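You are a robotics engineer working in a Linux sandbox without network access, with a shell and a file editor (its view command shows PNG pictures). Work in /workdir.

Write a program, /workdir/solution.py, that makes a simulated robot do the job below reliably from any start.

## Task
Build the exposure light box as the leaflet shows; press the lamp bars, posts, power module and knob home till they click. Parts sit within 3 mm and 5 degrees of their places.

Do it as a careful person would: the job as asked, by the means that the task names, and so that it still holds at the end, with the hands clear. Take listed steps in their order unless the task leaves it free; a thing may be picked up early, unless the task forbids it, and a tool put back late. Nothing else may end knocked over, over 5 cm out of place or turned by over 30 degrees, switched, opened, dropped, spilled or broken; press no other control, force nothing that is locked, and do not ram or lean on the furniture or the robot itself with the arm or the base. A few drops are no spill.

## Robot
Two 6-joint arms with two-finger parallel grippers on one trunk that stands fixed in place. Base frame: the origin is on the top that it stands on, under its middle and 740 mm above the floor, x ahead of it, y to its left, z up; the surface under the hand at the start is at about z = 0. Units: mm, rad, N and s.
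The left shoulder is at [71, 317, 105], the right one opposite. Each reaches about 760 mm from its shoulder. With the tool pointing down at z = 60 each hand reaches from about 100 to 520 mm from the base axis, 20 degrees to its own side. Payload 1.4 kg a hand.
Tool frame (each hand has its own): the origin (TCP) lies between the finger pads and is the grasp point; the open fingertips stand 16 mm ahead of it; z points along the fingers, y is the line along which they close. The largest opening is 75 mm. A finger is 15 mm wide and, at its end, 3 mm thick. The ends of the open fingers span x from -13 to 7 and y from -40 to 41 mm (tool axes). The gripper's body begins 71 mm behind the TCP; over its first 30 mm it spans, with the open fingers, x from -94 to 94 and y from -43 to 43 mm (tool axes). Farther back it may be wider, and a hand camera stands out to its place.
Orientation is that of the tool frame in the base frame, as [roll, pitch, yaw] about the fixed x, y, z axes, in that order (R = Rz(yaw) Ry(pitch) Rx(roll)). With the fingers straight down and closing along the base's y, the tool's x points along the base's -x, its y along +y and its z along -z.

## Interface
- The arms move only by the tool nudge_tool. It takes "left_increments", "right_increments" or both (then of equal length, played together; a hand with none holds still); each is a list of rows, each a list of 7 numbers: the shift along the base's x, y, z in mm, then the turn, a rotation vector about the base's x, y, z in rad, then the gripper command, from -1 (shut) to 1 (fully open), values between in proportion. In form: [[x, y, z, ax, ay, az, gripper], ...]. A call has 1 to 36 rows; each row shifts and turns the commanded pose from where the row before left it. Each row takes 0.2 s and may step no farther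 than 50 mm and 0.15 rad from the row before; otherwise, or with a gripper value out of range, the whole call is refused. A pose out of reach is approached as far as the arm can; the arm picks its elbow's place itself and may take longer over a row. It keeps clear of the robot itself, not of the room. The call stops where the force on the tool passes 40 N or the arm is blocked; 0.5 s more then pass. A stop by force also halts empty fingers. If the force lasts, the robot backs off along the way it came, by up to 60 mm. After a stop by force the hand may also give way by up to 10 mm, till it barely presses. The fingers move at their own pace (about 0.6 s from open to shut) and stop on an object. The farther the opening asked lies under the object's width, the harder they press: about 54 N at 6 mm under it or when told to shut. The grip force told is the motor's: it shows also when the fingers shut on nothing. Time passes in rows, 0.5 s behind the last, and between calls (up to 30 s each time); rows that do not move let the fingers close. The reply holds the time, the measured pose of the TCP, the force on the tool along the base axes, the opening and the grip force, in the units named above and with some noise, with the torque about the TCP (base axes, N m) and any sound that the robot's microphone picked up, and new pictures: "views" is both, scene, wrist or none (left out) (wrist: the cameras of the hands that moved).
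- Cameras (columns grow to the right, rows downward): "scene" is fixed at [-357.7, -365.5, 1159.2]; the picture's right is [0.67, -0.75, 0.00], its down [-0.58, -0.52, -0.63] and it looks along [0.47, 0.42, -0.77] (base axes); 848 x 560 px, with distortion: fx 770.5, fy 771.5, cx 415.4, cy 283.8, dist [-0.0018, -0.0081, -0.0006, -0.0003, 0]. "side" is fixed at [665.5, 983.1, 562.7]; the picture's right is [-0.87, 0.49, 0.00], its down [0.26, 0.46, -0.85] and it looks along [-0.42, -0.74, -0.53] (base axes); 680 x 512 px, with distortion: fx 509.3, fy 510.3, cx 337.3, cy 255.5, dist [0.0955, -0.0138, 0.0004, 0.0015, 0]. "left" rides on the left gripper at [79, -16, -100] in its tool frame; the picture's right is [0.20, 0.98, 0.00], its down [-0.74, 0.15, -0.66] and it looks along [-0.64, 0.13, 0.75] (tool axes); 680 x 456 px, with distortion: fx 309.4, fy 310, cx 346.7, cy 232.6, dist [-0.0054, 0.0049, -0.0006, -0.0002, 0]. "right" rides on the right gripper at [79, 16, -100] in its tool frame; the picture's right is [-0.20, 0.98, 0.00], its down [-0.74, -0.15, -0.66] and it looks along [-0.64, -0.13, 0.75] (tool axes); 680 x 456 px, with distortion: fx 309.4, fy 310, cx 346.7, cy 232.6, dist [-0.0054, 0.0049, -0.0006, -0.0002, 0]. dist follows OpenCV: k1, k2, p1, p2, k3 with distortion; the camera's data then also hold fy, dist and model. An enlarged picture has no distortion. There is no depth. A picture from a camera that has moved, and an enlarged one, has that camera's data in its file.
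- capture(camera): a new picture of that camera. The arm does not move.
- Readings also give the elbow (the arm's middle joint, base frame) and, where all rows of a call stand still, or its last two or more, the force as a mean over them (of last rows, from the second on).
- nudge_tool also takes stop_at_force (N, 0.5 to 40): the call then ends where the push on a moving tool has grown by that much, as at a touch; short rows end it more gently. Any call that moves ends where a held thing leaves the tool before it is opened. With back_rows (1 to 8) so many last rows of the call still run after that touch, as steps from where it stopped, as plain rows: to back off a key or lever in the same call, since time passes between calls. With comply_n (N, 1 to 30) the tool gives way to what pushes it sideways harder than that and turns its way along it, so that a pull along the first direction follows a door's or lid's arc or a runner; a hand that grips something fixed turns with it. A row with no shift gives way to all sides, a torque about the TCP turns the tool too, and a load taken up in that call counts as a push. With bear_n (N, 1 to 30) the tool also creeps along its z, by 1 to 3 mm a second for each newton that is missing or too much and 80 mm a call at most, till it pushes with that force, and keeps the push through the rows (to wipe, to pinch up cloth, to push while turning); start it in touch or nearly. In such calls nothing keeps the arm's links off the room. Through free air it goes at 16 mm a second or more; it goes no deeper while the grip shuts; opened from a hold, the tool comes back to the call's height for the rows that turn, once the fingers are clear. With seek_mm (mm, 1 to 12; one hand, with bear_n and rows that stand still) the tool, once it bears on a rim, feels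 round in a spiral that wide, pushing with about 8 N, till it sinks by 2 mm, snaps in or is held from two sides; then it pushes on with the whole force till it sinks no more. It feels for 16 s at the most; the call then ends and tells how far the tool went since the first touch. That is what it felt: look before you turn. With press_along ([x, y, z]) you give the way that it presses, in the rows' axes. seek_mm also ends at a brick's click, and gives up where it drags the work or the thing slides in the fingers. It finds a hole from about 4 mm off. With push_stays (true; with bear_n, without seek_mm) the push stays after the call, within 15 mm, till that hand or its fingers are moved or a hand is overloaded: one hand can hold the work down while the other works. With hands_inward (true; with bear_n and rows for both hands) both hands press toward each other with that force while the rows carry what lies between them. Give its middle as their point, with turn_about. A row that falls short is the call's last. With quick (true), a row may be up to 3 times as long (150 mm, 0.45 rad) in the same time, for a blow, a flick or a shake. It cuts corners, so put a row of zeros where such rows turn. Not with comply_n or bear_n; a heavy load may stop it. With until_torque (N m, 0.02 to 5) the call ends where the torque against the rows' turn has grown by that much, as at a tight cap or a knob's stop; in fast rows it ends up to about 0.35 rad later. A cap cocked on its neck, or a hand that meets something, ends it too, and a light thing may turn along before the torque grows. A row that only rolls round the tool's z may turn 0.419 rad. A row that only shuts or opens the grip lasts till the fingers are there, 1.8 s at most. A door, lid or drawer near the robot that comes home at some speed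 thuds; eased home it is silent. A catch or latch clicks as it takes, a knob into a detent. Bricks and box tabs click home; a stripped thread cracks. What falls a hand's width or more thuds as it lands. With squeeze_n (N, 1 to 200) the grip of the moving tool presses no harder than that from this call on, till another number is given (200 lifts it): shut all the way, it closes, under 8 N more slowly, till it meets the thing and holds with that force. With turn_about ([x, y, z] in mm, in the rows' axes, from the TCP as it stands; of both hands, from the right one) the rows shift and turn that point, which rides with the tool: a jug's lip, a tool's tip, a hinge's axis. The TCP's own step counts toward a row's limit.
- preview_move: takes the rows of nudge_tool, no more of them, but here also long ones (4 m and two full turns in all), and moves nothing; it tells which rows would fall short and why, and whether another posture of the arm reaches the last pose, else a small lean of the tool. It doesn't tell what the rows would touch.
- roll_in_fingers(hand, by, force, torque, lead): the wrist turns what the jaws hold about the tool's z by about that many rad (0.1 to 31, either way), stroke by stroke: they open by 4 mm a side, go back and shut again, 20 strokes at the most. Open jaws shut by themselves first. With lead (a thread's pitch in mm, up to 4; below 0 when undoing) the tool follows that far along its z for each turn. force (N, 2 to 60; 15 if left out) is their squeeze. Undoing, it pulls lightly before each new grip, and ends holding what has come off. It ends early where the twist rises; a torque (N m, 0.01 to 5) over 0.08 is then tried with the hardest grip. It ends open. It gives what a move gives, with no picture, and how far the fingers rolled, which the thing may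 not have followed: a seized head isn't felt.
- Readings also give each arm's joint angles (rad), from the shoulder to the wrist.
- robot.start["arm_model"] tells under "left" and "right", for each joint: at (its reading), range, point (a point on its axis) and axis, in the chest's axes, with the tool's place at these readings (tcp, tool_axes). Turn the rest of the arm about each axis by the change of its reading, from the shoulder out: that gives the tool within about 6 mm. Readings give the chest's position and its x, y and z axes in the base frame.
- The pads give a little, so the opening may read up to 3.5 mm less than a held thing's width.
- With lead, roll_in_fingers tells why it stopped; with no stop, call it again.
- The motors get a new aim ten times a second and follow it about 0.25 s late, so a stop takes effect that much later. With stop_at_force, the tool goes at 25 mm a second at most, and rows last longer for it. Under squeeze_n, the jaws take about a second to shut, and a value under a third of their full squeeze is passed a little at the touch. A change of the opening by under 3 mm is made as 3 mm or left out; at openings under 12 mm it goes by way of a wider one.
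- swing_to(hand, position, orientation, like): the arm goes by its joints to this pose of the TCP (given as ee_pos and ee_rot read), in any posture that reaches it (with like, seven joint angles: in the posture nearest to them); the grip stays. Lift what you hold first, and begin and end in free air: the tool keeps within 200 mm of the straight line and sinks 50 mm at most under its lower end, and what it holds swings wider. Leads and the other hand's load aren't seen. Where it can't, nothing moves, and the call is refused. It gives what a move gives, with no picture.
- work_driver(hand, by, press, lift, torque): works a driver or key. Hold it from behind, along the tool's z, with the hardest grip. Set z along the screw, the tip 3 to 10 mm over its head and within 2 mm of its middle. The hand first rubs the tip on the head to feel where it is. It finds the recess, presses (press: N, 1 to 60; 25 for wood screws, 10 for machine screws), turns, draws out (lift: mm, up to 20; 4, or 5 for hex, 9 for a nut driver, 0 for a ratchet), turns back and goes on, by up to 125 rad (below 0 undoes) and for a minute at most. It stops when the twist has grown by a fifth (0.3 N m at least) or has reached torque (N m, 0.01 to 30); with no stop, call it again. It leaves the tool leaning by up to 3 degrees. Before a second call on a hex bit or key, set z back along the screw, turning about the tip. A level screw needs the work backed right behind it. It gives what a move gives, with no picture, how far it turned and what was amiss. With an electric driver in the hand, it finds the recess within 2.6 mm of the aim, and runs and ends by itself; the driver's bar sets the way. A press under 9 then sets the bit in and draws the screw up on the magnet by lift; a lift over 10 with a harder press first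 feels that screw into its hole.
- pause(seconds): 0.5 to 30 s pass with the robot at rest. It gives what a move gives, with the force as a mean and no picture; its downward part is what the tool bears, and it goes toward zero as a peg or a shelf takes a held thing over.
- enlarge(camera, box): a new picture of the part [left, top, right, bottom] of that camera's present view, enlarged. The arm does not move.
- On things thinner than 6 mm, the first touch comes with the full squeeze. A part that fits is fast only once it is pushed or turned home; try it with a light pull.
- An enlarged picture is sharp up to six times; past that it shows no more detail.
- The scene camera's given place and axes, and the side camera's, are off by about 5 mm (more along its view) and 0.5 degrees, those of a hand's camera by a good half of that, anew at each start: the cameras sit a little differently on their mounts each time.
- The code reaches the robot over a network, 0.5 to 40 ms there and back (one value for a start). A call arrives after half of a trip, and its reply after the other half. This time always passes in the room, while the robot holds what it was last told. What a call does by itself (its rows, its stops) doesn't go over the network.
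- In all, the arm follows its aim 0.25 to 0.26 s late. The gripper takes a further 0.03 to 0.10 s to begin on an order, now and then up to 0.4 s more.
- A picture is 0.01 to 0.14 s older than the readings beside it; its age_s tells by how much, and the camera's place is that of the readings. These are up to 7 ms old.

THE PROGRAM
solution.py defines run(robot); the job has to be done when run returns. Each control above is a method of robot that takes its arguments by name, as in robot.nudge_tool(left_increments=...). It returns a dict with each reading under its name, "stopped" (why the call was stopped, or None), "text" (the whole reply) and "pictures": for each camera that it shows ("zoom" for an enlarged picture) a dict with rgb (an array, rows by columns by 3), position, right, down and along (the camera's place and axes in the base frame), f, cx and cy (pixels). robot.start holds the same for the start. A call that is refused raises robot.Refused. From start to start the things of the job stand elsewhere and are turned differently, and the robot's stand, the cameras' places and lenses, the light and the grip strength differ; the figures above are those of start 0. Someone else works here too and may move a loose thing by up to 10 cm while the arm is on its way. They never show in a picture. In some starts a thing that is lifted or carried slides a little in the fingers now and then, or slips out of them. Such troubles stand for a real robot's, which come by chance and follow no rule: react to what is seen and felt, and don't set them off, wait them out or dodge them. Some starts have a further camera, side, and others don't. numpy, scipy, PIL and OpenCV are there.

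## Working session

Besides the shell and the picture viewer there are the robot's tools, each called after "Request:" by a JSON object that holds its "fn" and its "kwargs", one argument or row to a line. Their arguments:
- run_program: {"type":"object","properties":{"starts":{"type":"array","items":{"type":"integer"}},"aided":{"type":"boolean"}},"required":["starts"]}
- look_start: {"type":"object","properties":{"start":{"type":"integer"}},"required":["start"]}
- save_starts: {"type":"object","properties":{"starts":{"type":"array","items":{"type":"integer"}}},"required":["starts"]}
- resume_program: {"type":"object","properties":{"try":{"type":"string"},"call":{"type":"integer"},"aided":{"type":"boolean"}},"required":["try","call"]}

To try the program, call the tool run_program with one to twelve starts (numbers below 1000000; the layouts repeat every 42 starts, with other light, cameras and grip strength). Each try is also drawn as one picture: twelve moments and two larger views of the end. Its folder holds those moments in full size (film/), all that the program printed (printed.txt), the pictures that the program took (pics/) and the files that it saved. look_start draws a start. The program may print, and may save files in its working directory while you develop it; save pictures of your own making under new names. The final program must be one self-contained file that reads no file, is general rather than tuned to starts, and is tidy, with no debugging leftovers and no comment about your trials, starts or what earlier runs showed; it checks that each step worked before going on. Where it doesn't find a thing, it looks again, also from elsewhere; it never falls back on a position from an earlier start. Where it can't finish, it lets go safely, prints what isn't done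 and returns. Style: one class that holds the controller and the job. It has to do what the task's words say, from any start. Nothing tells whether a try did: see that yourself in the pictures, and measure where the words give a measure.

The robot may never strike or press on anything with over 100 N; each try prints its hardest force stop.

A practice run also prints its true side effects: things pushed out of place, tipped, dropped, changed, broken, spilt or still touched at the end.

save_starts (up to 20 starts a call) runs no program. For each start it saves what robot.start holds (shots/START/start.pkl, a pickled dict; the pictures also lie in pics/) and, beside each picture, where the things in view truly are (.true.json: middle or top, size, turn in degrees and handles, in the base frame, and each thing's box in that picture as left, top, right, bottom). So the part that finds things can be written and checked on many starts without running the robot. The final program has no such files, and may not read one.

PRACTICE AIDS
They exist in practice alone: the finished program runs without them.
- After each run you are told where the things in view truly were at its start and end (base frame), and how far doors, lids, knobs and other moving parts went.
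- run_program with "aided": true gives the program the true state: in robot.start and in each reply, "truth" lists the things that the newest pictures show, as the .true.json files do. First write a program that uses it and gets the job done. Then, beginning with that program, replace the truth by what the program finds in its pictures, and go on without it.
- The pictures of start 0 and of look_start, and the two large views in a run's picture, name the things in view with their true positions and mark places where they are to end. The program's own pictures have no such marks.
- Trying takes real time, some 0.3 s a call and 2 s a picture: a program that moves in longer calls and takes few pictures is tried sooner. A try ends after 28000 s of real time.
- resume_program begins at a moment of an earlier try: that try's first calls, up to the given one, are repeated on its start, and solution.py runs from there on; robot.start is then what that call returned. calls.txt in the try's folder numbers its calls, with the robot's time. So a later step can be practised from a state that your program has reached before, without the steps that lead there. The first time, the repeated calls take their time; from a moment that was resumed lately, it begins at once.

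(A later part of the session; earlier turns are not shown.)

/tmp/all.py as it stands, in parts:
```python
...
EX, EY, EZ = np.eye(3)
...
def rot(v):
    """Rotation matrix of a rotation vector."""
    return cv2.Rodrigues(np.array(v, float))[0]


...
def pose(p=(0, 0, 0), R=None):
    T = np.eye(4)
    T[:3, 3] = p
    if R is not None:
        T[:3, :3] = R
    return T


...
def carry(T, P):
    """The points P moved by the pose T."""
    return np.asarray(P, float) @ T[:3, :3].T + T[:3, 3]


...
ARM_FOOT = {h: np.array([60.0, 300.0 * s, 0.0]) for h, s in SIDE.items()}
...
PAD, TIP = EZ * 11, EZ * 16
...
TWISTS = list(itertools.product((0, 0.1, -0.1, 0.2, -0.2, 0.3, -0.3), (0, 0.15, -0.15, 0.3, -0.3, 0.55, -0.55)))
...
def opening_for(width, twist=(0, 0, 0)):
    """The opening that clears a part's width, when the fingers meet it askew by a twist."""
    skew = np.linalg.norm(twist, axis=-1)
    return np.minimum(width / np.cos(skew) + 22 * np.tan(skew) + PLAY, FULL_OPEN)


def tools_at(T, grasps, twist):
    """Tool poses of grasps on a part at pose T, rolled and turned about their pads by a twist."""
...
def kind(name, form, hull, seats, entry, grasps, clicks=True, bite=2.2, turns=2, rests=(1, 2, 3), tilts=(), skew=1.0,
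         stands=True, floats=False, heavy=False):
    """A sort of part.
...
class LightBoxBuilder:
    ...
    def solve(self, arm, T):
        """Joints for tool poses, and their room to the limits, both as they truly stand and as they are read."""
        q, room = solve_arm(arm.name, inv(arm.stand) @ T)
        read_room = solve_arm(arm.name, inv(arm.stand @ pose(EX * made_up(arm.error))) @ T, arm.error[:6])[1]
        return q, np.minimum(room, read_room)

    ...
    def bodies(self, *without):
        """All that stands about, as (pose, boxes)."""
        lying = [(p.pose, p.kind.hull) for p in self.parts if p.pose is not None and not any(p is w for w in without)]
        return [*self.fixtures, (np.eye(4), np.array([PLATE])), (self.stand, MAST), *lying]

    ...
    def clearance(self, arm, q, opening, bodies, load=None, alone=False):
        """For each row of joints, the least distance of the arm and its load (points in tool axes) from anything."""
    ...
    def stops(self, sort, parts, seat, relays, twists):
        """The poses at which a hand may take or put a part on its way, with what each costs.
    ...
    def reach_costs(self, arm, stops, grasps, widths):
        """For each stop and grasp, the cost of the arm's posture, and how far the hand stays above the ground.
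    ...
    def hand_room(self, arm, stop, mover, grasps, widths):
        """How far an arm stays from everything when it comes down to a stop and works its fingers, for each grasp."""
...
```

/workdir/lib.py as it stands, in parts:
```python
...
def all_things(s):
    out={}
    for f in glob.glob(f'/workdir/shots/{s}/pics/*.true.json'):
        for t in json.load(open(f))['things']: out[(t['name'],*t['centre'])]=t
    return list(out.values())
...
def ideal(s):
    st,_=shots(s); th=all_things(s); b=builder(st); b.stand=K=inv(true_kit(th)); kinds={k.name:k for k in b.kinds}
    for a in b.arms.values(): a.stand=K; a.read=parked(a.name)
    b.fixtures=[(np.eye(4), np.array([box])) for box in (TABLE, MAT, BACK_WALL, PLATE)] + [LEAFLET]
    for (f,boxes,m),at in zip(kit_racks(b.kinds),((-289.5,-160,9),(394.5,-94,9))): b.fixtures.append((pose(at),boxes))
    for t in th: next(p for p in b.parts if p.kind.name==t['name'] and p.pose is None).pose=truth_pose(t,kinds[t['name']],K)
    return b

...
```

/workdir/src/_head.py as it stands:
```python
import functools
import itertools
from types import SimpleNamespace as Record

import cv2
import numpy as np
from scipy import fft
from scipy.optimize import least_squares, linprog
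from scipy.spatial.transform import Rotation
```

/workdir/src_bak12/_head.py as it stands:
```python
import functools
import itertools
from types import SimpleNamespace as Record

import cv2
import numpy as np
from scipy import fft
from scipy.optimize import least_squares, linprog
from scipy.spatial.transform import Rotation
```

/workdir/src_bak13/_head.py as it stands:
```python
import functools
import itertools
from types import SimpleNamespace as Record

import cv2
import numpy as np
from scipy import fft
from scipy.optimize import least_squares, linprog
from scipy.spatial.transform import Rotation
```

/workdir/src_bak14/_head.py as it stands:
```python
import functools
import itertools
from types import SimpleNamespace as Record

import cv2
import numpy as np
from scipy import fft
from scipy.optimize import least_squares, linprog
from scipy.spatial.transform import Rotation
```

```bash
cd /workdir && cat mock.py; cat lib.py; cat t28.py; ls shots | tr '\n' ' '
```

```text
# kinematic dry run of the job flow (no physics, no vision): python3 mock.py START
import sys,lib
from lib import *
s=int(sys.argv[1]); b=ideal(s); lines=[]
lib.trace=lambda *a: lines.append(a); lib.told=lambda d:d; lib.off=lambda *a:''; lib.checkpoint=lambda b:0
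class M:
    Refused=ValueError
    def __init__(m): m.T={h:tool_pose(h,parked(h)) for h in SIDE}; m.o={h:11. for h in SIDE}; m.t=0; m.n=0; m.w=0
    def nudge_tool(m,**k):
        r=dict(stopped=None,text='',heard='snap'); m.n+=1
        for h in SIDE:
            for row in k.get(h+'_increments',[]):
                m.T[h]=turned(m.T[h],np.array(row[:6]),m.T[h][:3,3]); m.o[h]=(row[6]+1)*37.5 if row[6]>-1 else m.w-1; m.t+=.2
            q=solve_arm(h,m.T[h])[0]; g=-SIDE[h]
            r.update({h+'_ee_pos':m.T[h][:3,3],h+'_ee_rot':Rotation.from_matrix(m.T[h][:3,:3]).as_euler('xyz'),h+'_ft_force':[0,0,0],h+'_ft_torque':[0,0,0],h+'_opening':m.o[h],h+'_finger_force':50,
                      h+'_joint angles':[g*q[0],q[1],0,q[2]+np.pi/2,q[3],-g*q[4]+np.pi/2,g*q[5]]})
        m.t+=.5; return r
b.robot=m=M(); b.absorb(m.nudge_tool())
for a in b.arms.values(): a.aim=a.goal=a.read
plan=b.plan
def p(*a,**k):
    r=plan(*a,**k); m.w=(r.width if r.take or r.put else r.meeting.width) if r else m.w; return r
for p_ in b.parts: p_.studied=True
b.bear=lambda *a,**k:0
b.follow_box=b.find_plate=b.survey=lambda:0; b.plan=p; b.pictures=lambda *a,**k:[]
lib.examine=lambda form,T,*a,**k:Record(pose=T,share=1,colour=1,amount=500,doubt=np.zeros(6),views=[],seen={},evidence=100+100*any(T is p.pose for p in b.parts))
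import time; t=time.time()
for k in b.kinds[:int(os.environ.get('FROM',0))]:
    for p_,seat in zip([p_ for p_ in b.parts if p_.kind is k],k.seats): p_.pose=p_.seat=seat
_t=trace
lib.trace=lambda *a: (lines.append(a), a[0] in sys.argv[2:] and _t(round(time.time()-t),*a))
try: b.build()
except BaseException:
    for l in lines[-4:]: print(*l)
    raise
print(s,'ok',m.n,'calls',round(m.t),'s; cpu',round(time.time()-t),sum(l[0]=='travel:' for l in lines),'detours')
import glob
_src=''.join(open(f).read() for f in ['/workdir/src/_head.py']+sorted(glob.glob('/workdir/src/[a-y]*.py')))
open('/tmp/all.py','w').write(_src); exec(compile(_src,'/tmp/all.py','exec'))
np.set_printoptions(precision=2,suppress=True,linewidth=170)
import pickle, json, os
def load(run):
    d=f'/workdir/runs/{run}' if os.path.isdir(f'/workdir/runs/{run}') else sorted(glob.glob(f'/workdir/runs/{run}*'))[-1]
    out=[]
    with open(d+'/log.pkl','rb') as f:
        while True:
            try: out.append(pickle.load(f))
            except Exception: break
    return out
def dec(p):
    return dict(p,rgb=np.ascontiguousarray(cv2.imdecode(p['rgb'],1)[...,::-1])) if p['rgb'].ndim<3 else p
def overlay(shot, items, scale=2, crop=None):
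    im=np.clip(shot.image[...,::-1],0,255).astype(np.uint8).copy()
    im[shot.hidden>0]=(im[shot.hidden>0]*0.75+np.array([50,0,0])).astype(np.uint8)
    im=cv2.resize(im,None,fx=scale,fy=scale,interpolation=cv2.INTER_CUBIC)
    for k,(form,idx,T) in enumerate(items):
        if len(idx)<2: continue
        uv,n=drawn(shot,form,idx,T); t,_,q,_=match_edges(shot,form,idx,T,1.7)
        for p,tt,qq in zip(uv,t,q):
            c=(0,255,0) if qq>0.15 and np.linalg.norm(p-tt)<1.2 else (0,0,255)
            cv2.circle(im,tuple(int(round(v)) for v in ((p+.5)*scale-.5)*8),8,c,-1,cv2.LINE_AA,3)
    if crop is not None: im=im[int(crop[1]*scale):int(crop[3]*scale),int(crop[0]*scale):int(crop[2]*scale)]
    return im
def readT(r,h): return pose(r[h+'_ee_pos'],Rotation.from_euler('xyz',r[h+'_ee_rot']).as_matrix())
from mont import mont
def bundle(builder, p0, items, iters=4, reach=3, fixed=(), quiet=False):
    """items: list of [shot, T_cam_obj, bodies(in object frame)]"""
    p=dict(p0); names=[k for k in p if k not in fixed]
    for it in range(iters):
        form=builder(**p); dforms=[builder(**{**p,k:p[k]+1e-4}) for k in names]
        H=np.eye(len(names))*1e-2; g=np.zeros(len(names))
        for item in items:
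            shot,T,bodies=item; shot.pose=inv(T); idx=showing(shot,form,np.eye(4),bodies)
            if len(idx)<10: continue
            x,_,s=fit_edges([(shot,form,idx,lambda x:nudged(T,x))],[10]*3+[.02]*3,(reach,reach)); T=item[1]=nudged(T,x)
            t,n,q,room=match_edges(shot,form,idx,T,reach)
            f=lambda F,TT:((project(shot,carry(TT,F.points[idx]))-t)*n).sum(1)
            r=f(form,T); w=q*room/(1+(r/(reach/2))**2)**2
            A=np.stack([(f(F,T)-r)/1e-4 for F in dforms],1); B=np.stack([(f(form,nudged(T,d))-r)/1e-4 for d in np.eye(6)*1e-4],1)
            A=A-B@np.linalg.solve(B.T@(B*w[:,None])+1e-6*np.eye(6),B.T@(A*w[:,None]))
            H+=A.T@(A*w[:,None]); g+=A.T@(w*r)
        d=-np.linalg.solve(H,g); sd=np.sqrt(np.diag(inv(H)))
        for k,dd in zip(names,d): p[k]+=dd
    if not quiet: print({k:f'{p[k]:.2f}+-{s:.2f}' for k,s in zip(names,sd)})
    return p
def true_kit(things):
    P=np.array([t['centre'][:2] for t in things if t['name']=='corner post']); Wl=np.array([t['centre'][:2] for t in things if 'wall' in t['name']])
    a,b=np.array([394.5,-94]),np.array([-289.5,-160]); d=P.mean(0)-Wl.mean(0)
    yaw=np.arctan2(d[1],d[0])-np.arctan2(*(a-b)[::-1]); o=(P.mean(0)+Wl.mean(0))/2-rot(EZ*yaw)[:2,:2]@((a+b)/2)
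    return flat(*o,0,yaw)
def shots(s):
    return pickle.load(open(f'/workdir/shots/{s}/start.pkl','rb')), json.load(open(f'/workdir/shots/{s}/pics/000_scene.true.json'))['things']
import re
def trace(*a): print(re.sub(r'np.(?:float|int)64\((.*?)\)',r'\1',' '.join(str(round(float(v),2) if isinstance(v,(float,np.floating)) else v) for v in a)).replace(', ',' ').replace("'",'').replace('-0.0 ','0 ').replace(' 0.0 ',' 0 '))
def builder(start):
    return LightBoxBuilder(Record(start=start))
def fat(d):
    s=Record(**d); s.image=cv2.imdecode(d['image'],-1).astype(np.float32)/200; s.hidden=cv2.imdecode(d['hidden'],-1)
    s.doubt=HAND_DOUBT if s.name in SIDE else FIXED_DOUBT
    s.gx=cv2.Sobel(s.image,cv2.CV_32F,1,0,scale=0.125); s.gy=cv2.Sobel(s.image,cv2.CV_32F,0,1,scale=0.125); return s
def survey(s,run='011'):
    S=pickle.load(open(f'/workdir/runs/{run}_start{s}/survey.pkl','rb')); return S,[fat(d) for d in S['shots']]
def all_things(s):
    out={}
    for f in glob.glob(f'/workdir/shots/{s}/pics/*.true.json'):
        for t in json.load(open(f))['things']: out[(t['name'],*t['centre'])]=t
    return list(out.values())
def truth_pose(t,sort,K):
    R=rot(EZ*(np.radians(t['yaw'])+heading(K)))@(rot(EX*np.pi/2) if 45<t['tilt']<135 else np.eye(3))
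    mid=sort.middle.copy(); mid[2]=t['size'][2]/2
    T=pose(carry(K,t['centre'])-R@mid,R)
    return laid(sort,T) if 2<t['tilt']<45 else T
def sym_gap(k,A,B):
    d=carry(B,k.middle)-carry(A,k.middle); a=min((motion(A@t,B)[3:] for t in k.turns),key=np.linalg.norm); return np.r_[d,np.degrees(a)].round(1)
def crop_overlay(shot,form,T,bodies=(),size=480,pad=12,dots=True):
    C=inv(shot.pose)@T; uv=project(shot,carry(C,form.points)); c=(uv.min(0)+uv.max(0))/2; h=np.ptp(uv,axis=0).max()/2+pad
    h=min(h,340); k=size/(2*h)
    M=np.array([[k,0,-(c[0]-h)*k],[0,k,-(c[1]-h)*k]])
    src=np.clip((np.clip(shot.image[...,::-1],0,255)/255)**0.75*255,0,255).astype(np.uint8)
    im=cv2.warpAffine(src,M,(size,size),flags=cv2.INTER_CUBIC)
    idx=showing(shot,form,T,bodies)
    if len(idx)>1 and dots:
        p,n=drawn(shot,form,idx,C); sl=max(1.2,0.4*fineness(shot,T[:3,3])); t,q,_=match_edges(shot,form,idx,C,sl+.5)
        for a,tt,qq in zip(p,t,q):
            cv2.circle(im,tuple(int(round(v)) for v in (M@np.r_[a,1])*8),8,(0,255,0) if qq>0.12 and abs(tt)<sl else (0,0,255),-1,cv2.LINE_AA,3)
    return im
def grid(ims,cols,out='m1.png'):
    ims=list(ims); ims+=[ims[0]*0]*(-len(ims)%cols); cv2.imwrite('/workdir/'+out,np.vstack([np.hstack(ims[i:i+cols]) for i in range(0,len(ims),cols)]))
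def surveyed(s,run='011'):
    S,sh=survey(s,run); st,_=shots(s); b=builder(st); b.stand=S['stand']
    for k,a in S['arms'].items(): vars(b.arms[k]).update(a)
    b.fixtures=[(np.eye(4), np.array([box])) for box in (TABLE, MAT, BACK_WALL, PLATE)] + [LEAFLET]
    return b,sh
def ideal(s):
    st,_=shots(s); th=all_things(s); b=builder(st); b.stand=K=inv(true_kit(th)); kinds={k.name:k for k in b.kinds}
    for a in b.arms.values(): a.stand=K; a.read=parked(a.name)
    b.fixtures=[(np.eye(4), np.array([box])) for box in (TABLE, MAT, BACK_WALL, PLATE)] + [LEAFLET]
    for (f,boxes,m),at in zip(kit_racks(b.kinds),((-289.5,-160,9),(394.5,-94,9))): b.fixtures.append((pose(at),boxes))
    for t in th: next(p for p in b.parts if p.kind.name==t['name'] and p.pose is None).pose=truth_pose(t,kinds[t['name']],K)
    return b

_logs={}; _pickle=pickle
def logged(run):
    if run not in _logs: _logs.clear(); _logs[run]={l[0]:l for l in load(run)}
    return _logs[run]
def kit_from_seats(b,L):
    A=[];B=[]
    for t in {(t['name'],*t['centre']):t for n in sorted(L)[-150:] for t in L[n][3].get('truth') or []}.values():
        k=next((k for k in b.kinds if k.name==t["name"]),None)
        if k is None: continue
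        c=carry(b.K,t['centre'])
        for s in k.seats:
            if k.clicks and np.linalg.norm(carry(s,k.middle)-c)<3.5: A.append(t['centre'][0]+1j*t['centre'][1]); B.append(s[0,3]+1j*s[1,3])
    if len(A)<5: return b.K
    A,B=np.array(A),np.array(B); y=np.angle(((B-B.mean())*(A-A.mean()).conj()).sum()); o=B.mean()-A.mean()*np.exp(1j*y); return flat(o.real,o.imag,0,y)
_rec=open('/workdir/rec.py').read(); exec(_rec[_rec.index('def told'):]); _R=Record(n=0,truth=None)
def replay(run,n):
    """builder as at picture call n (state from the checkpoint before); pictures come from the log"""
    L=logged(run); c=max(k for k in (int(f.split('_')[-1][:-3]) for f in glob.glob(f'/workdir/runs/{run}/state_*.gz')) if k<n)
    while L[n][1]!='nudge_tool': n-=1
    pics={}; m=n+1
    while m in L and L[m][1]!='nudge_tool': pics[L[m][2]['camera']]=dec(list(L[m][3]['pictures'].values())[0]); m+=1
    get=lambda camera,box=None: dict(pictures={'zoom':pics[camera],camera:pics[camera]})
    b=restore(Record(enlarge=get,capture=get,nudge_tool=lambda **k:L[n][3]),run,c); b.absorb(L[n][3]); _R.truth=[t for k in range(n,m) for t in L[k][3].get('truth') or []]
    if hasattr(b,'K'): b.K=kit_from_seats(b,L)
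    b.pictures=lambda names,points,margin:b.__dict__.__setitem__('shots',[b.register(b.picture(k,points),points.mean(0)) for k in pics]) or b.shots
    return b
def before(run,n): return max(k for k in (int(f.split('_')[-1][:-3]) for f in glob.glob(f'/workdir/runs/{run}/state_*.gz')) if k<n)
def cmds(run,h,lo,hi):
    L=logged(run); cp=before(run,lo); b=restore(None,run,cp); arm=b.arms[h]; T=tool_pose(h,arm.aim); trace(run,'made up',made_up(arm.error),'bias',arm.bias)
    for n in range(cp+1,hi+1):
        rows=L[n][2].get(h+'_increments')
        if rows:
            for r in rows: T=turned(T,np.array(r[:6]),T[:3,3])
            b.absorb(L[n][3]); f=lambda q:(q*1000).round().astype(int).tolist()
            if n>=lo: trace(n,len(rows),'cmd',f(solve_arm(h,T)[0]),'read',f(arm.read),'true',f(b.joints(arm)),'cmd-read',told(motion(arm.read_pose,T)),arm.force)
            if L[n][3]['stopped'] or any('out of reach' in k for k in L[n][3]): T=arm.read_pose
def shots_between(run,lo,hi,cp):
    L=logged(run); cur={}; get=lambda camera,box=None: dict(pictures={'zoom':cur['p'],camera:cur['p']})
    b=restore(Record(enlarge=get,capture=get),run,cp); out=[]; m=lo
    while L[m][1]!='nudge_tool': m-=1
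    for n in range(m,hi+1):
        if L[n][1]=='nudge_tool': b.absorb(L[n][3])
        elif n>=lo and L[n][2]['camera'] in b.cameras: cur['p']=dec(list(L[n][3]['pictures'].values())[0]); out.append(b.picture(L[n][2]['camera'])); out[-1].n=n
    _R.truth=list({(t['name'],*t['centre']):t for n in range(lo,hi+1) for t in L[n][3].get('truth') or []}.values())
    return b,out
from lib import *
import sys,time,lib
def tr(*a):
    if V or a[2]>(5.5 if 'long' not in a[1] else 8): print(' ',a[1],round(a[2],1),' | '.join(f'{h[0]} {p[0]:.0f},{p[1]:.0f} lean{l} c{c} p{u}' for h,p,l,c,u in a[3]))
lib.trace=tr; V=len(sys.argv)==2
for s in map(int,sys.argv[1:]):
    b=ideal(s); t=time.time(); print(s,[carry(b.stand,f).round()[:2] for f in ARM_FOOT.values()])
    for k in b.kinds:
        for seat in k.seats:
            try:
                for _ in range(5):
                    m=b.plan(k,seat)
                    if not m: raise RuntimeError(k.name)
                    p=m.take.part
                    if m.put.place==0: p.pose=p.seat=seat; break
                    T=m.put.pose
                    if m.put.put==7: T=min((tilted(k,T,T[:3,0],r) for r in(-.55,.55)),key=lambda T:-np.abs(T[2,:3]).max()); T=shifted(T,-2*EZ)
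                    p.pose=T
            except RuntimeError as e:
                print('  !!',e); p=next(p for p in b.parts if p.kind is k and p.seat is None); p.pose=p.seat=seat
    print('  time',round(time.time()-t))
0 1 10 11 12 126 127 128 129 13 130 131 132 133 134 135 136 137 138 139 14 140 141 142 143 144 145 146 147 148 149 15 150 151 152 153 154 155 16 168 169 17 170 171 172 173 174 175 176 18 19 2 20 21 22 23 24 25 26 27 28 29 3 4 47 5 6 7 8 9 
```

```bash
cd /workdir && cat src/m_class.py
```

```text
# ---------------------------------------------------------------- the controller and the job


class LightBoxBuilder:
    """Drives the two arms and builds the box. Poses are in kit axes, and joints are true ones unless called read."""

    def __init__(self, robot):
        self.robot = robot
        self.random = np.random.default_rng(1)
        self.plate, self.kinds = plate_shape(), kit_kinds()
        self.stand, self.fixtures = np.eye(4), [(np.eye(4), UNEXPLORED)]
        self.parts = [Record(kind=sort, pose=None, last=None, seat=None, seen_by=None, studied=False)
                      for sort in self.kinds for _ in sort.seats]
        self.heard, self.headroom, self.in_work = '', 0, None
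        self.arms = {hand: Record(name=hand, error=np.zeros(24), stand=np.eye(4), sightings=[], bias=np.zeros(6),
                                  way=np.zeros(6), lead=np.zeros(6), astray=False, grip=-0.7, part=None,
                                  mishaps=0, setbacks=[])
                     for hand in SIDE}
        self.absorb(robot.start)
        self.cameras = {name: shot_of(picture) for name, picture in robot.start['pictures'].items()}
        for name, camera in self.cameras.items():
            camera.mount = inv(self.arms[name].read_pose) @ camera.pose if name in SIDE else camera.pose
        self.fixed = [name for name in self.cameras if name not in SIDE]
        for arm in self.arms.values():
            arm.aim = arm.goal = arm.read

    # ------------------------------------------------------------ readings

    def absorb(self, reply):
        """Takes in a reply. The tool's pose is read more finely than the joints, so it refines them."""
        for hand, arm in self.arms.items():
            R = Rotation.from_euler('xyz', reply[hand + '_ee_rot']).as_matrix()
            arm.read_pose = pose(reply[hand + '_ee_pos'], R)
            q = joints_of(hand, reply[hand + '_joint angles'])
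            J = jacobian(q) * np.repeat((15000, 2000), 3)[:, None]
            miss = motion(tool_pose(hand, q), arm.read_pose) * np.repeat((15, 2000), 3)
            arm.read = q + np.linalg.solve(J.T @ J + np.eye(6) * 700 ** 2, J.T @ miss)
            arm.force, arm.opening = np.array(reply[hand + '_ft_force']), reply[hand + '_opening']
            if arm.part:
                arm.part.pose = self.tool(arm) @ arm.hold
        self.heard += str(reply.get('heard', ''))

    def joints(self, arm):
        return true_joints(arm.read, arm.error)

    def tool(self, arm, q=None):
        return arm.stand @ tool_pose(arm.name, self.joints(arm) if q is None else q)

    def solve(self, arm, T):
        """Joints for tool poses, and their room to the limits, both as they truly stand and as they are read."""
        q, room = solve_arm(arm.name, inv(arm.stand) @ T)
        read_room = solve_arm(arm.name, inv(arm.stand @ pose(EX * made_up(arm.error))) @ T, arm.error[:6])[1]
        return q, np.minimum(room, read_room)

    def other(self, arm):
        return next(a for a in self.arms.values() if a is not arm)

    # ------------------------------------------------------------ moving

    def send(self, arm, aims, **how):
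        """Plays joint commands as rows of tool increments. After a stop, the command is known only roughly."""
        rows, first = [], arm.aim
        for aim in np.clip(aims, JOINT_LOW, JOINT_HIGH):
            d = motion(tool_pose(arm.name, arm.aim), tool_pose(arm.name, aim))
            n = int(max(np.linalg.norm(d[:3]) / 49, np.linalg.norm(d[3:]) / 0.148)) + 1
            rows += [np.r_[d / n, arm.grip].tolist()] * n
            arm.aim = aim
        for i in range(0, len(rows), 36):
            reply = self.robot.nudge_tool(**{arm.name + '_increments': rows[i:i + 36]}, **how)
            self.absorb(reply)
            stopped = reply['stopped'] or next((v for k, v in reply.items() if 'out of reach' in k), None)
            if stopped:
                arm.aim, arm.astray = (first + arm.aim) / 2, True
                if reply['stopped'] or not arm.lead.any():
                    arm.aim, arm.goal, (arm.bias, arm.way, arm.lead) = arm.read, arm.read, np.zeros((3, 6))
                raise RuntimeError(f'the {arm.name} arm was stopped: {stopped}')

    def follow(self, arm, path, rest=1, force=None, trust=1.0):
        """Goes along joints given row by row, leading each joint by its friction.

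        With a force, the soft joints are led further, so that the fingertips come to push down with it.
        Without one the tool is in free air, and a share (trust) of what it falls short by is made up for from then on.
        """
        path, aims = np.asarray(path), []
        leads = np.linspace(arm.lead, (force or 0) * press_lead(path[-1]), len(path) + 1)[1:]
        goals = read_joints(path, arm.error).clip(JOINT_LOW, JOINT_HIGH)
        if np.abs(self.tool(arm, true_joints(goals, arm.error)) - self.tool(arm, path)).max() > 20:
            raise RuntimeError(f'a path leaves the reach of the {arm.name} arm')
        for goal, lead in zip(goals, leads):
            arm.way, arm.goal, arm.lead = np.clip(arm.way + (goal - arm.goal) / 0.003, -1, 1), goal, lead
            aims.append(goal + arm.bias + arm.way * FRICTION_LAG + lead)
        self.send(arm, aims + aims[-1:] * rest)
        if force is None:
            self.trim(arm, trust)

    def trim(self, arm, trust):
        """Learns from how far an arm in free air fell short. One that has met something gives way instead."""
        miss = arm.goal - arm.read
        if np.linalg.norm(arm.force) > 18 and np.abs(miss).max() > 0.05:
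            arm.goal = arm.read
            self.send(arm, np.linspace(arm.aim, arm.aim - miss, 4))
            raise RuntimeError(f'the {arm.name} hand has met something')
        if arm.astray:
            arm.aim, arm.goal, arm.astray = arm.aim - miss, arm.read, False
        else:
            arm.bias = arm.bias + trust * np.clip(miss, -0.06, 0.06)

    def straight(self, arm, T, pace=20, **how):
        """Moves the tool in a straight line."""
        begin = true_joints(arm.goal, arm.error)
        start = self.tool(arm, begin)
        d = gap(start, self.eased(arm, T))
        n = int(np.linalg.norm(d[:3]) / 8 + np.linalg.norm(d[3:]) / 0.05) + 1
        q, room = self.solve(arm, np.array([nudged(start, d * k / n) for k in range(1, n + 1)]))
        if room.min() < -0.06:
            raise RuntimeError(f'a pose is out of reach of the {arm.name} arm')
        self.follow(arm, paced(arm.name, [begin, *q], pace), **how)

    def settle(self, arm, T, trusts=(1, 0.5), out=EZ):
        """Brings the tool to a pose in free air.

        The joints stick, have play and stop with some scatter, so they always take the same run-up,
        and their misses are averaged over several of them.
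        """
        T = self.eased(arm, T)
        goal, above = self.solve(arm, np.array([T, shifted(T, out * 8)]))[0]
        back = (above - goal) / max(1, np.abs(above - goal).max() / 0.08) + RUN_UP * np.sign(above - goal - 0.001)
        for trust in trusts:
            self.follow(arm, goal + np.outer((1, 1, 0.5, 0), back), trust=trust)

    def bear(self, arm, force, rows=3):
        """Makes the fingertips push straight down where they are."""
        self.follow(arm, [self.joints(arm)] * rows, force=force)

    def fingers(self, arm, opening, rows=3, **how):
        arm.grip = float(np.clip(2 * opening / FULL_OPEN - 1, -1, 1))
        self.send(arm, [arm.aim] * rows, **how)

    # ------------------------------------------------------------ keeping clear

    def bodies(self, *without):
        """All that stands about, as (pose, boxes)."""
        lying = [(p.pose, p.kind.hull) for p in self.parts if p.pose is not None and not any(p is w for w in without)]
        return [*self.fixtures, (np.eye(4), np.array([PLATE])), (self.stand, MAST), *lying]

    def balls(self, arm, q=None, opening=None):
        middles, radii, T = robot_balls(arm.name, self.joints(arm) if q is None else q,
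                                        arm.opening if opening is None else opening)
        return carry(arm.stand, middles), radii, arm.stand @ T

    def clearance(self, arm, q, opening, bodies, load=None, alone=False):
        """For each row of joints, the least distance of the arm and its load (points in tool axes) from anything."""
        P, r, T = self.balls(arm, q, opening)
        foot = slice(len(HAND), len(HAND) + 6)
        room = ball_distance(P[:, HAND_CORE], r[HAND_CORE], P[:, foot], r[foot]) - 5
        Q, s, _ = self.balls(self.other(arm), parked(self.other(arm).name) if alone else None)
        near = np.r_[HAND_CORE, len(HAND):len(s)]
        moving = np.r_[:len(HAND), len(HAND) + 2:len(r)]
        P, r = P[:, moving], r[moving]
        if load is not None:
            P = np.concatenate([P, load @ np.swapaxes(T[:, :3, :3], 1, 2) + T[:, None, :3, 3]], 1)
            r = np.r_[r, np.ones(len(load))]
        return np.min([room, ball_distance(P, r, Q[near], s[near]) - 5, body_distance(P, r, bodies),
                       (P[..., 2] - r).min(1) - self.headroom], 0)

    def room_for(self, arm, q, alone=False):
        """The clearance of an arm with its fingers and its load as they are now."""
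        load = None if arm.part is None else carry(arm.hold, arm.part.kind.skin)
        return self.clearance(arm, q, arm.opening, self.bodies(arm.part), load, alone)

    def route(self, arm, goal):
        """A clear path by the joints to the goal, as its corners."""
        start = self.joints(arm)
        check = lambda q: np.minimum(self.room_for(arm, q), wrist_radius(q) - 60)
        ends = check(np.array([start, goal])) - 2
        paths = [[start, goal]]
        for scale in np.geomspace(0.1, 0.9, 240):
            detour = self.random.normal(size=(2, 6)) * (0.4, 0.5, 0.5, 0.5, 0.4, 0.4) - (0, 1, 0.2, 0, 0, 0)
            via = start + np.outer(np.sort(self.random.beta(0.5, 0.5, 2)), goal - start) + scale * detour
            paths.append([start, *np.clip(via, JOINT_LOW + 0.15, JOINT_HIGH - 0.1), goal])
        paths.sort(key=lambda corners: np.linalg.norm(np.diff(corners, axis=0), axis=1).sum())
        for margin, corners in itertools.product((25, 12, 4), paths if ends[1] > -2 else ()):
            q = np.vstack([np.linspace(a, b, int(np.abs(b - a).max() / 0.04) + 2)
                           for a, b in zip(corners, corners[1:])])
            gone = np.abs(q[:, None] - np.array([start, goal])).max(2)
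            need = np.minimum((np.minimum(ends, margin) + (4 * margin - 7 * ends.clip(None, 0)) * gone).min(1), margin)
            if (check(q[2::5]) > need[2::5]).all() and (check(q) > need).all():
                return corners
        raise RuntimeError(f'no clear way for the {arm.name} arm')

    def travel(self, arm, goal, rest=1):
        """Takes the arm to the given joints round all things, after moving the other arm off if need be."""
        for last in (False, True):
            try:
                return self.follow(arm, paced(arm.name, self.route(arm, goal), 44 if arm.part is None else 34), rest)
            except RuntimeError as trouble:
                trace('travel:', trouble)
                if last or not any(word in str(trouble) for word in ('no clear way', 'would meet')):
                    raise
                self.park(self.other(arm))

    def post(self, arm, q):
        """Takes a hand's camera to a vantage, or as far toward it as it can go."""
        try:
            self.travel(arm, q, rest=2)
        except RuntimeError as trouble:
            print(f'Looking from elsewhere: {trouble}')
            self.send(arm, [arm.aim] * 2)

    def park(self, arm):
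        goal = parked(arm.name)
        if np.abs(goal - self.joints(arm)).max() > 0.1:
            self.follow(arm, paced(arm.name, self.route(arm, goal), 44))

    def park_both(self):
        """Parks the empty hands, the higher one first, with the fingers nearly shut so that they hide little."""
        for arm in sorted(self.arms.values(), key=lambda arm: -self.tool(arm)[2, 3]):
            arm.grip = -0.7
            self.post(arm, parked(arm.name))
```

Request:
{"fn": "save_starts", "kwargs": {
  "starts": [30,31,32,33,34,35,36,37,38,39,40,41,81,123]
}}

```text
shots/30: start.pkl, pics/000_scene.true.json, pics/000_right.true.json, pics/000_left.true.json, pics/000_side.true.json
shots/31: start.pkl, pics/000_scene.true.json, pics/000_right.true.json, pics/000_left.true.json, pics/000_side.true.json
shots/32: start.pkl, pics/000_scene.true.json, pics/000_right.true.json, pics/000_left.true.json, pics/000_side.true.json
shots/33: start.pkl, pics/000_scene.true.json, pics/000_right.true.json, pics/000_left.true.json, pics/000_side.true.json
shots/34: start.pkl, pics/000_scene.true.json, pics/000_right.true.json, pics/000_left.true.json, pics/000_side.true.json
shots/35: start.pkl, pics/000_scene.true.json, pics/000_right.true.json, pics/000_left.true.json, pics/000_side.true.json
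shots/36: start.pkl, pics/000_scene.true.json, pics/000_right.true.json, pics/000_left.true.json, pics/000_side.true.json
shots/37: start.pkl, pics/000_scene.true.json, pics/000_right.true.json, pics/000_left.true.json, pics/000_side.true.json
shots/38: start.pkl, pics/000_scene.true.json, pics/000_right.true.json, pics/000_left.true.json, pics/000_side.true.json
shots/39: start.pkl, pics/000_scene.true.json, pics/000_right.true.json, pics/000_left.true.json, pics/000_side.true.json
shots/40: start.pkl, pics/000_scene.true.json, pics/000_right.true.json, pics/000_left.true.json, pics/000_side.true.json
shots/41: start.pkl, pics/000_scene.true.json, pics/000_right.true.json, pics/000_left.true.json, pics/000_side.true.json
shots/81: start.pkl, pics/000_scene.true.json, pics/000_right.true.json, pics/000_left.true.json, pics/000_side.true.json
shots/123: start.pkl, pics/000_scene.true.json, pics/000_right.true.json, pics/000_left.true.json, pics/000_side.true.json
```

```bash
cd /workdir && cat > t80.py <<'EOF'
from lib import *
for s in (39,81,123):
    print(s,[(t['name'][:6],t['centre'],t['yaw']) for t in all_things(s) if t['name'] in('lamp bar','power module','timer knob','glass top')])
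s=39
b=ideal(s); k=b.kinds[0]
bars=[p for p in b.parts if p.kind is k]; far=max(bars,key=lambda p:p.pose[0,3] if p.pose is not None else -1e9); print(far.pose)
arm=b.arms['right']
for stop in b.stops(k,[far],k.seats[0],[],TWISTS):
    if stop.part is None: continue
    reach,clear=b.reach_costs(arm,[stop],k.grasps,k.widths)
    ok=(reach[0]<np.inf)&(clear[0]>0.3)
    if ok.any():
        c=b.hand_room(arm,stop,far,k.grasps[ok],k.widths[ok]); i=np.flatnonzero(ok)[c.argmax()]
        T=tools_at(stop.pose,k.grasps[i][None],stop.twist)[0]
        print(stop.twist,ok.sum(),c.max().round(1),carry(k.grasps[i],PAD),np.degrees(np.arccos(-T[2,2])).round(),b.solve(arm,T))
EOF
python3 t80.py
```

```text
39 [('glass ', [479.0, 125.0, 17.0], 30.0), ('lamp b', [190.0, -603.0, 8.0], -101.0), ('lamp b', [629.0, -736.0, 8.0], -18.0), ('lamp b', [387.0, -510.0, 17.0], -81.0), ('lamp b', [430.0, -503.0, 17.0], -81.0), ('power ', [266.0, -220.0, 21.0], -81.0), ('timer ', [137.0, -125.0, 10.0], -141.0)]
81 [('glass ', [479.0, 125.0, 17.0], 30.0), ('lamp b', [190.0, -603.0, 8.0], -101.0), ('lamp b', [629.0, -736.0, 8.0], -18.0), ('lamp b', [387.0, -510.0, 17.0], -81.0), ('lamp b', [430.0, -503.0, 17.0], -81.0), ('power ', [266.0, -220.0, 21.0], -81.0), ('timer ', [137.0, -125.0, 10.0], -141.0)]
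123 [('glass ', [479.0, 125.0, 17.0], 30.0), ('lamp b', [190.0, -603.0, 8.0], -101.0), ('lamp b', [629.0, -736.0, 8.0], -18.0), ('lamp b', [387.0, -510.0, 17.0], -81.0), ('lamp b', [430.0, -503.0, 17.0], -81.0), ('power ', [266.0, -220.0, 21.0], -81.0), ('timer ', [137.0, -125.0, 10.0], -141.0)]
[[  0.46  -0.89   0.   511.87]
 [  0.89   0.46   0.    82.5 ]
 [  0.     0.     1.     0.  ]
 [  0.     0.     0.     1.  ]]
[0 0 0] 1 -17.6 [-60.   0.  12.] 50.0 (array([-0.75,  1.1 , -0.81,  0.45,  0.33, -0.29]), np.float64(0.25934802071257734))
[0 0 0] 1 -17.6 [60.  0. 12.] 50.0 (array([-0.75,  1.1 , -0.81,  0.45,  0.33, -0.29]), np.float64(0.25934802071257734))
[ 0.    0.   -0.15] 4 -17.1 [-44.   0.  13.] 50.0 (array([-0.72,  1.17, -0.93,  0.47,  0.19, -0.16]), np.float64(0.1515191989432727))
[ 0.    0.   -0.15] 4 -17.1 [44.  0. 13.] 50.0 (array([-0.72,  1.17, -0.93,  0.47,  0.19, -0.16]), np.float64(0.15151919894327448))
[ 0.   0.  -0.3] 4 -18.5 [-44.    0.   11.5] 50.0 (array([-0.69,  1.14, -0.86,  0.42,  0.06, -0.05]), np.float64(0.20740172469345208))
[ 0.   0.  -0.3] 4 -18.5 [44.   0.  11.5] 50.0 (array([-0.69,  1.14, -0.86,  0.42,  0.06, -0.05]), np.float64(0.20740172469345208))
[ 0.    0.   -0.55] 4 -16.7 [-44.   0.  13.] 50.0 (array([-0.64,  1.16, -0.91,  0.46, -0.17,  0.15]), np.float64(0.16293803332962442))
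[ 0.    0.   -0.55] 4 -16.7 [44.   0.  11.5] 50.0 (array([-0.64,  1.16, -0.91,  0.46, -0.17,  0.15]), np.float64(0.16758694620620274))
[0.1 0.  0. ] 1 -16.0 [-60.   0.  12.] 50.0 (array([-0.78,  1.17, -0.94,  0.54,  0.41, -0.24]), np.float64(0.1443091365913709))
[0.1 0.  0. ] 1 -16.0 [60.  0. 12.] 50.0 (array([-0.78,  1.17, -0.94,  0.54,  0.41, -0.24]), np.float64(0.1443091365913709))
[ 0.1   0.   -0.15] 1 -16.0 [-60.   0.  12.] 50.0 (array([-0.75,  1.09, -0.77,  0.41,  0.28, -0.11]), np.float64(0.3009339086997498))
[ 0.1   0.   -0.15] 1 -16.0 [60.  0. 12.] 50.0 (array([-0.75,  1.09, -0.77,  0.41,  0.28, -0.11]), np.float64(0.3009339086997498))
[ 0.1  0.  -0.3] 4 -16.9 [-44.    0.   14.5] 50.0 (array([-0.71,  1.15, -0.89,  0.45,  0.14,  0.01]), np.float64(0.17929254573760955))
[ 0.1  0.  -0.3] 4 -16.9 [44.   0.  14.5] 50.0 (array([-0.71,  1.15, -0.89,  0.45,  0.14,  0.01]), np.float64(0.17929254573761133))
[ 0.1   0.   -0.55] 4 -11.9 [-44.   0.  13.] 50.0 (array([-0.67,  1.13, -0.84,  0.41, -0.09,  0.2 ]), np.float64(0.22278488640942418))
[ 0.1   0.   -0.55] 4 -11.9 [44.   0.  14.5] 50.0 (array([-0.67,  1.13, -0.85,  0.42, -0.09,  0.2 ]), np.float64(0.2181356986139278))
[-0.1  0.   0. ] 4 -16.9 [-44.    0.   14.5] 50.0 (array([-0.72,  1.16, -0.92,  0.48,  0.24, -0.34]), np.float64(0.15262493959449874))
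[-0.1  0.   0. ] 4 -16.9 [44.   0.  14.5] 50.0 (array([-0.72,  1.16, -0.92,  0.48,  0.24, -0.34]), np.float64(0.15262493959450052))
[-0.1   0.    0.15] 1 -5.4 [-60.   0.  12.] 50.0 (array([-0.76,  1.11, -0.81,  0.47,  0.38, -0.47]), np.float64(0.2531447958083781))
[-0.1   0.    0.15] 1 -5.4 [60.  0. 12.] 50.0 (array([-0.76,  1.11, -0.81,  0.47,  0.38, -0.47]), np.float64(0.2531447958083781))
[-0.1   0.   -0.15] 4 -19.3 [-60.   0.  12.] 50.0 (array([-0.7 ,  1.03, -0.65,  0.32,  0.12, -0.23]), np.float64(0.4364914107443083))
[-0.1   0.   -0.15] 4 -19.3 [60.  0. 12.] 50.0 (array([-0.7 ,  1.03, -0.65,  0.32,  0.12, -0.23]), np.float64(0.4364914107443083))
[-0.1  0.  -0.3] 4 -16.8 [-60.   0.  12.] 50.0 (array([-0.67,  1.03, -0.64,  0.31, -0.02, -0.11]), np.float64(0.4436663645055061))
[-0.1  0.  -0.3] 4 -16.8 [60.  0. 12.] 50.0 (array([-0.67,  1.03, -0.64,  0.31, -0.02, -0.11]), np.float64(0.4436663645055061))
[-0.1   0.   -0.55] 3 -16.5 [-44.   0.  13.] 50.0 (array([-0.62,  1.2 , -0.99,  0.51, -0.25,  0.09]), np.float64(0.1037197670821366))
[-0.1   0.   -0.55] 3 -16.5 [44.   0.  11.5] 50.0 (array([-0.62,  1.2 , -0.98,  0.51, -0.25,  0.09]), np.float64(0.10836354797319458))
[ 0.2   0.   -0.15] 1 -14.5 [-60.   0.  12.] 51.0 (array([-0.78,  1.12, -0.83,  0.45,  0.36, -0.06]), np.float64(0.23444560129087488))
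[ 0.2   0.   -0.15] 1 -14.5 [60.  0. 12.] 51.0 (array([-0.78,  1.12, -0.83,  0.45,  0.36, -0.06]), np.float64(0.23444560129087488))
[ 0.2  0.  -0.3] 4 -18.7 [-44.    0.   14.5] 51.0 (array([-0.74,  1.16, -0.91,  0.45,  0.22,  0.07]), np.float64(0.16185137574331754))
[ 0.2  0.  -0.3] 4 -18.7 [44.   0.  14.5] 51.0 (array([-0.74,  1.16, -0.91,  0.45,  0.22,  0.07]), np.float64(0.16185137574331754))
[ 0.2   0.   -0.55] 2 -10.6 [-44.   0.  13.] 51.0 (array([-0.69,  1.1 , -0.78,  0.36, -0.01,  0.26]), np.float64(0.2826251181403523))
[ 0.2   0.   -0.55] 2 -10.6 [44.  0. 13.] 51.0 (array([-0.69,  1.1 , -0.78,  0.36, -0.01,  0.26]), np.float64(0.28262511814035074))
[-0.2  0.   0. ] 4 -18.4 [-44.   0.  13.] 51.0 (array([-0.69,  1.11, -0.8 ,  0.38,  0.17, -0.4 ]), np.float64(0.2699237621816819))
[-0.2  0.   0. ] 4 -18.4 [44.   0.  14.5] 51.0 (array([-0.69,  1.11, -0.8 ,  0.39,  0.17, -0.4 ]), np.float64(0.26538490296786743))
[-0.2   0.    0.15] 4 -4.7 [-44.    0.   14.5] 51.0 (array([-0.72,  1.14, -0.88,  0.46,  0.3 , -0.51]), np.float64(0.1912659540164685))
[-0.2   0.    0.15] 4 -4.7 [44.   0.  14.5] 51.0 (array([-0.72,  1.14, -0.88,  0.46,  0.3 , -0.51]), np.float64(0.19126595401647029))
[-0.2   0.   -0.15] 4 -18.7 [-60.   0.  12.] 51.0 (array([-0.67,  1.01, -0.6 ,  0.27,  0.04, -0.29]), np.float64(0.5040436318501584))
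[-0.2   0.   -0.15] 4 -18.7 [60.  0. 12.] 51.0 (array([-0.67,  1.01, -0.6 ,  0.27,  0.04, -0.29]), np.float64(0.5040436318501584))
[-0.2  0.   0.3] 1 -7.2 [-60.   0.  12.] 51.0 (array([-0.76,  1.1 , -0.79,  0.46,  0.44, -0.65]), np.float64(0.27465693313361594))
[-0.2  0.   0.3] 1 -7.2 [60.  0. 12.] 51.0 (array([-0.76,  1.1 , -0.79,  0.46,  0.44, -0.65]), np.float64(0.2746569331336177))
[-0.2  0.  -0.3] 4 -14.5 [-60.   0.  12.] 51.0 (array([-0.64,  1.02, -0.63,  0.29, -0.1 , -0.17]), np.float64(0.46625165658843226))
[-0.2  0.  -0.3] 4 -14.5 [60.  0. 12.] 51.0 (array([-0.64,  1.02, -0.63,  0.29, -0.1 , -0.17]), np.float64(0.46625165658843404))
[ 0.3  0.  -0.3] 1 -20.6 [-44.    0.   14.5] 52.0 (array([-0.76,  1.18, -0.93,  0.45,  0.31,  0.14]), np.float64(0.14612370306528266))
[ 0.3  0.  -0.3] 1 -20.6 [44.   0.  14.5] 52.0 (array([-0.76,  1.18, -0.93,  0.45,  0.31,  0.14]), np.float64(0.14612370306528444))
[ 0.3   0.   -0.55] 1 -10.9 [-44.    0.   14.5] 52.0 (array([-0.72,  1.08, -0.73,  0.31,  0.07,  0.33]), np.float64(0.3375924821375096))
[ 0.3   0.   -0.55] 1 -10.9 [44.   0.  14.5] 52.0 (array([-0.72,  1.08, -0.73,  0.31,  0.07,  0.33]), np.float64(0.3375924821375096))
[-0.3  0.   0. ] 2 -18.9 [-44.   0.  13.] 52.0 (array([-0.67,  1.07, -0.7 ,  0.29,  0.09, -0.45]), np.float64(0.37966202347477473))
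[-0.3  0.   0. ] 2 -18.9 [44.   0.  14.5] 52.0 (array([-0.67,  1.07, -0.7 ,  0.3 ,  0.09, -0.45]), np.float64(0.37536189672514975))
[-0.3   0.    0.15] 2 -6.6 [-44.    0.   14.5] 52.0 (array([-0.7 ,  1.08, -0.73,  0.33,  0.23, -0.57]), np.float64(0.3446210905162921))
[-0.3   0.    0.15] 2 -6.6 [44.   0.  14.5] 52.0 (array([-0.7 ,  1.08, -0.73,  0.33,  0.23, -0.57]), np.float64(0.3446210905162934))
[-0.3   0.   -0.15] 2 -21.3 [-44.    0.   14.5] 52.0 (array([-0.64,  1.08, -0.72,  0.31, -0.05, -0.34]), np.float64(0.346984308745359))
[-0.3   0.   -0.15] 2 -21.3 [44.   0.  14.5] 52.0 (array([-0.64,  1.08, -0.72,  0.31, -0.05, -0.34]), np.float64(0.346984308745359))
[-0.3  0.   0.3] 1 -4.4 [-44.    0.   14.5] 52.0 (array([-0.73,  1.12, -0.81,  0.41,  0.37, -0.69]), np.float64(0.25273571035846376))
[-0.3  0.   0.3] 1 -4.4 [44.   0.  14.5] 52.0 (array([-0.73,  1.12, -0.81,  0.41,  0.37, -0.69]), np.float64(0.25273571035846554))
[-0.3  0.  -0.3] 1 -21.2 [-44.    0.   14.5] 52.0 (array([-0.61,  1.12, -0.8 ,  0.36, -0.19, -0.23]), np.float64(0.26037671416673125))
[-0.3  0.  -0.3] 1 -21.2 [44.   0.  14.5] 52.0 (array([-0.61,  1.12, -0.8 ,  0.36, -0.19, -0.23]), np.float64(0.26037671416673125))
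```

```bash
cd /workdir && cat > t81.py <<'EOF'
from lib import *
b=ideal(39); k=b.kinds[0]
bars=[p for p in b.parts if p.kind is k]; far=max(bars,key=lambda p:p.pose[0,3] if p.pose is not None else -1e9)
arm=b.arms['right']; print([p.pose[:3,3] for p in b.parts if p.kind.name=='corner post'], carry(b.stand,ARM_FOOT['right']))
G=[];info=[]
for x,z,ang,side in itertools.product((-72,-68,-64,-60,-52,-44),(8,10,12,13,14.5),np.arange(-80,81,2.5),(1,-1)):
    zz=rot(EY*np.radians(ang))@-EZ; R=np.array([np.cross(EY*side,zz),EY*side,zz]).T
    G.append(pose(np.array((x,0,z))-R@PAD,R)); info.append((x,z,ang,side))
G=np.array(G); info=np.array(info); W=np.full(len(G),16.)
tw=list(itertools.product((0,.1,-.1,.2,-.2,.3,-.3),(0,.15,-.15,.3,-.3,.42,.55,-.55,.7,-.7)))
for stop in b.stops(k,[far],k.seats[0],[],tw)[::2]:
    if stop.part is None: continue
    reach,clear=b.reach_costs(arm,[stop],G,W)
    ok=(reach[0]<np.inf)&(clear[0]>0.3)
    if ok.any():
        c=b.hand_room(arm,stop,far,G[ok],W[ok])
        T=tools_at(stop.pose,G[ok],stop.twist); q,room=b.solve(arm,T)
        cp=b.clearance(arm,q,opening_for(16,stop.twist),b.bodies(far)[2:],alone=True)
        good=c>0.3
        if good.any():
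            j=np.where(good,cp+c,-99).argmax()
            print(stop.twist,good.sum(),'c',c[j].round(1),'posts',cp[j].round(1),info[ok][j],'room',room[j].round(2))
EOF
python3 t81.py
```

```text
[array([ 395.39, -176.32,   11.5 ]), array([ 395.06, -121.58,   11.5 ]), array([394.73, -66.83,  11.5 ]), array([394.56, -11.1 ,  11.5 ])] [  -8.77 -410.25    0.  ]
[-0.1  0.   0.3] 1 c 1.1 posts 2.7 [-72.   12.  -47.5   1. ] room 0.11
[ 0.2  0.  -0.7] 2 c 2.0 posts 2.0 [-72.   14.5 -42.5   1. ] room 0.24
[-0.2  0.   0.3] 10 c 3.5 posts 3.5 [-68.   14.5 -45.    1. ] room 0.15
[-0.2   0.    0.42] 15 c 3.1 posts 3.1 [-72.   14.5 -47.5   1. ] room 0.17
[-0.3  0.   0.3] 9 c 1.7 posts 1.7 [-68.   14.5 -40.    1. ] room 0.14
[-0.3   0.    0.42] 17 c 1.2 posts 1.2 [-72.   14.5 -40.    1. ] room 0.12
[-0.3   0.    0.55] 9 c 0.4 posts 0.4 [-72.   14.5 -45.    1. ] room 0.17
```

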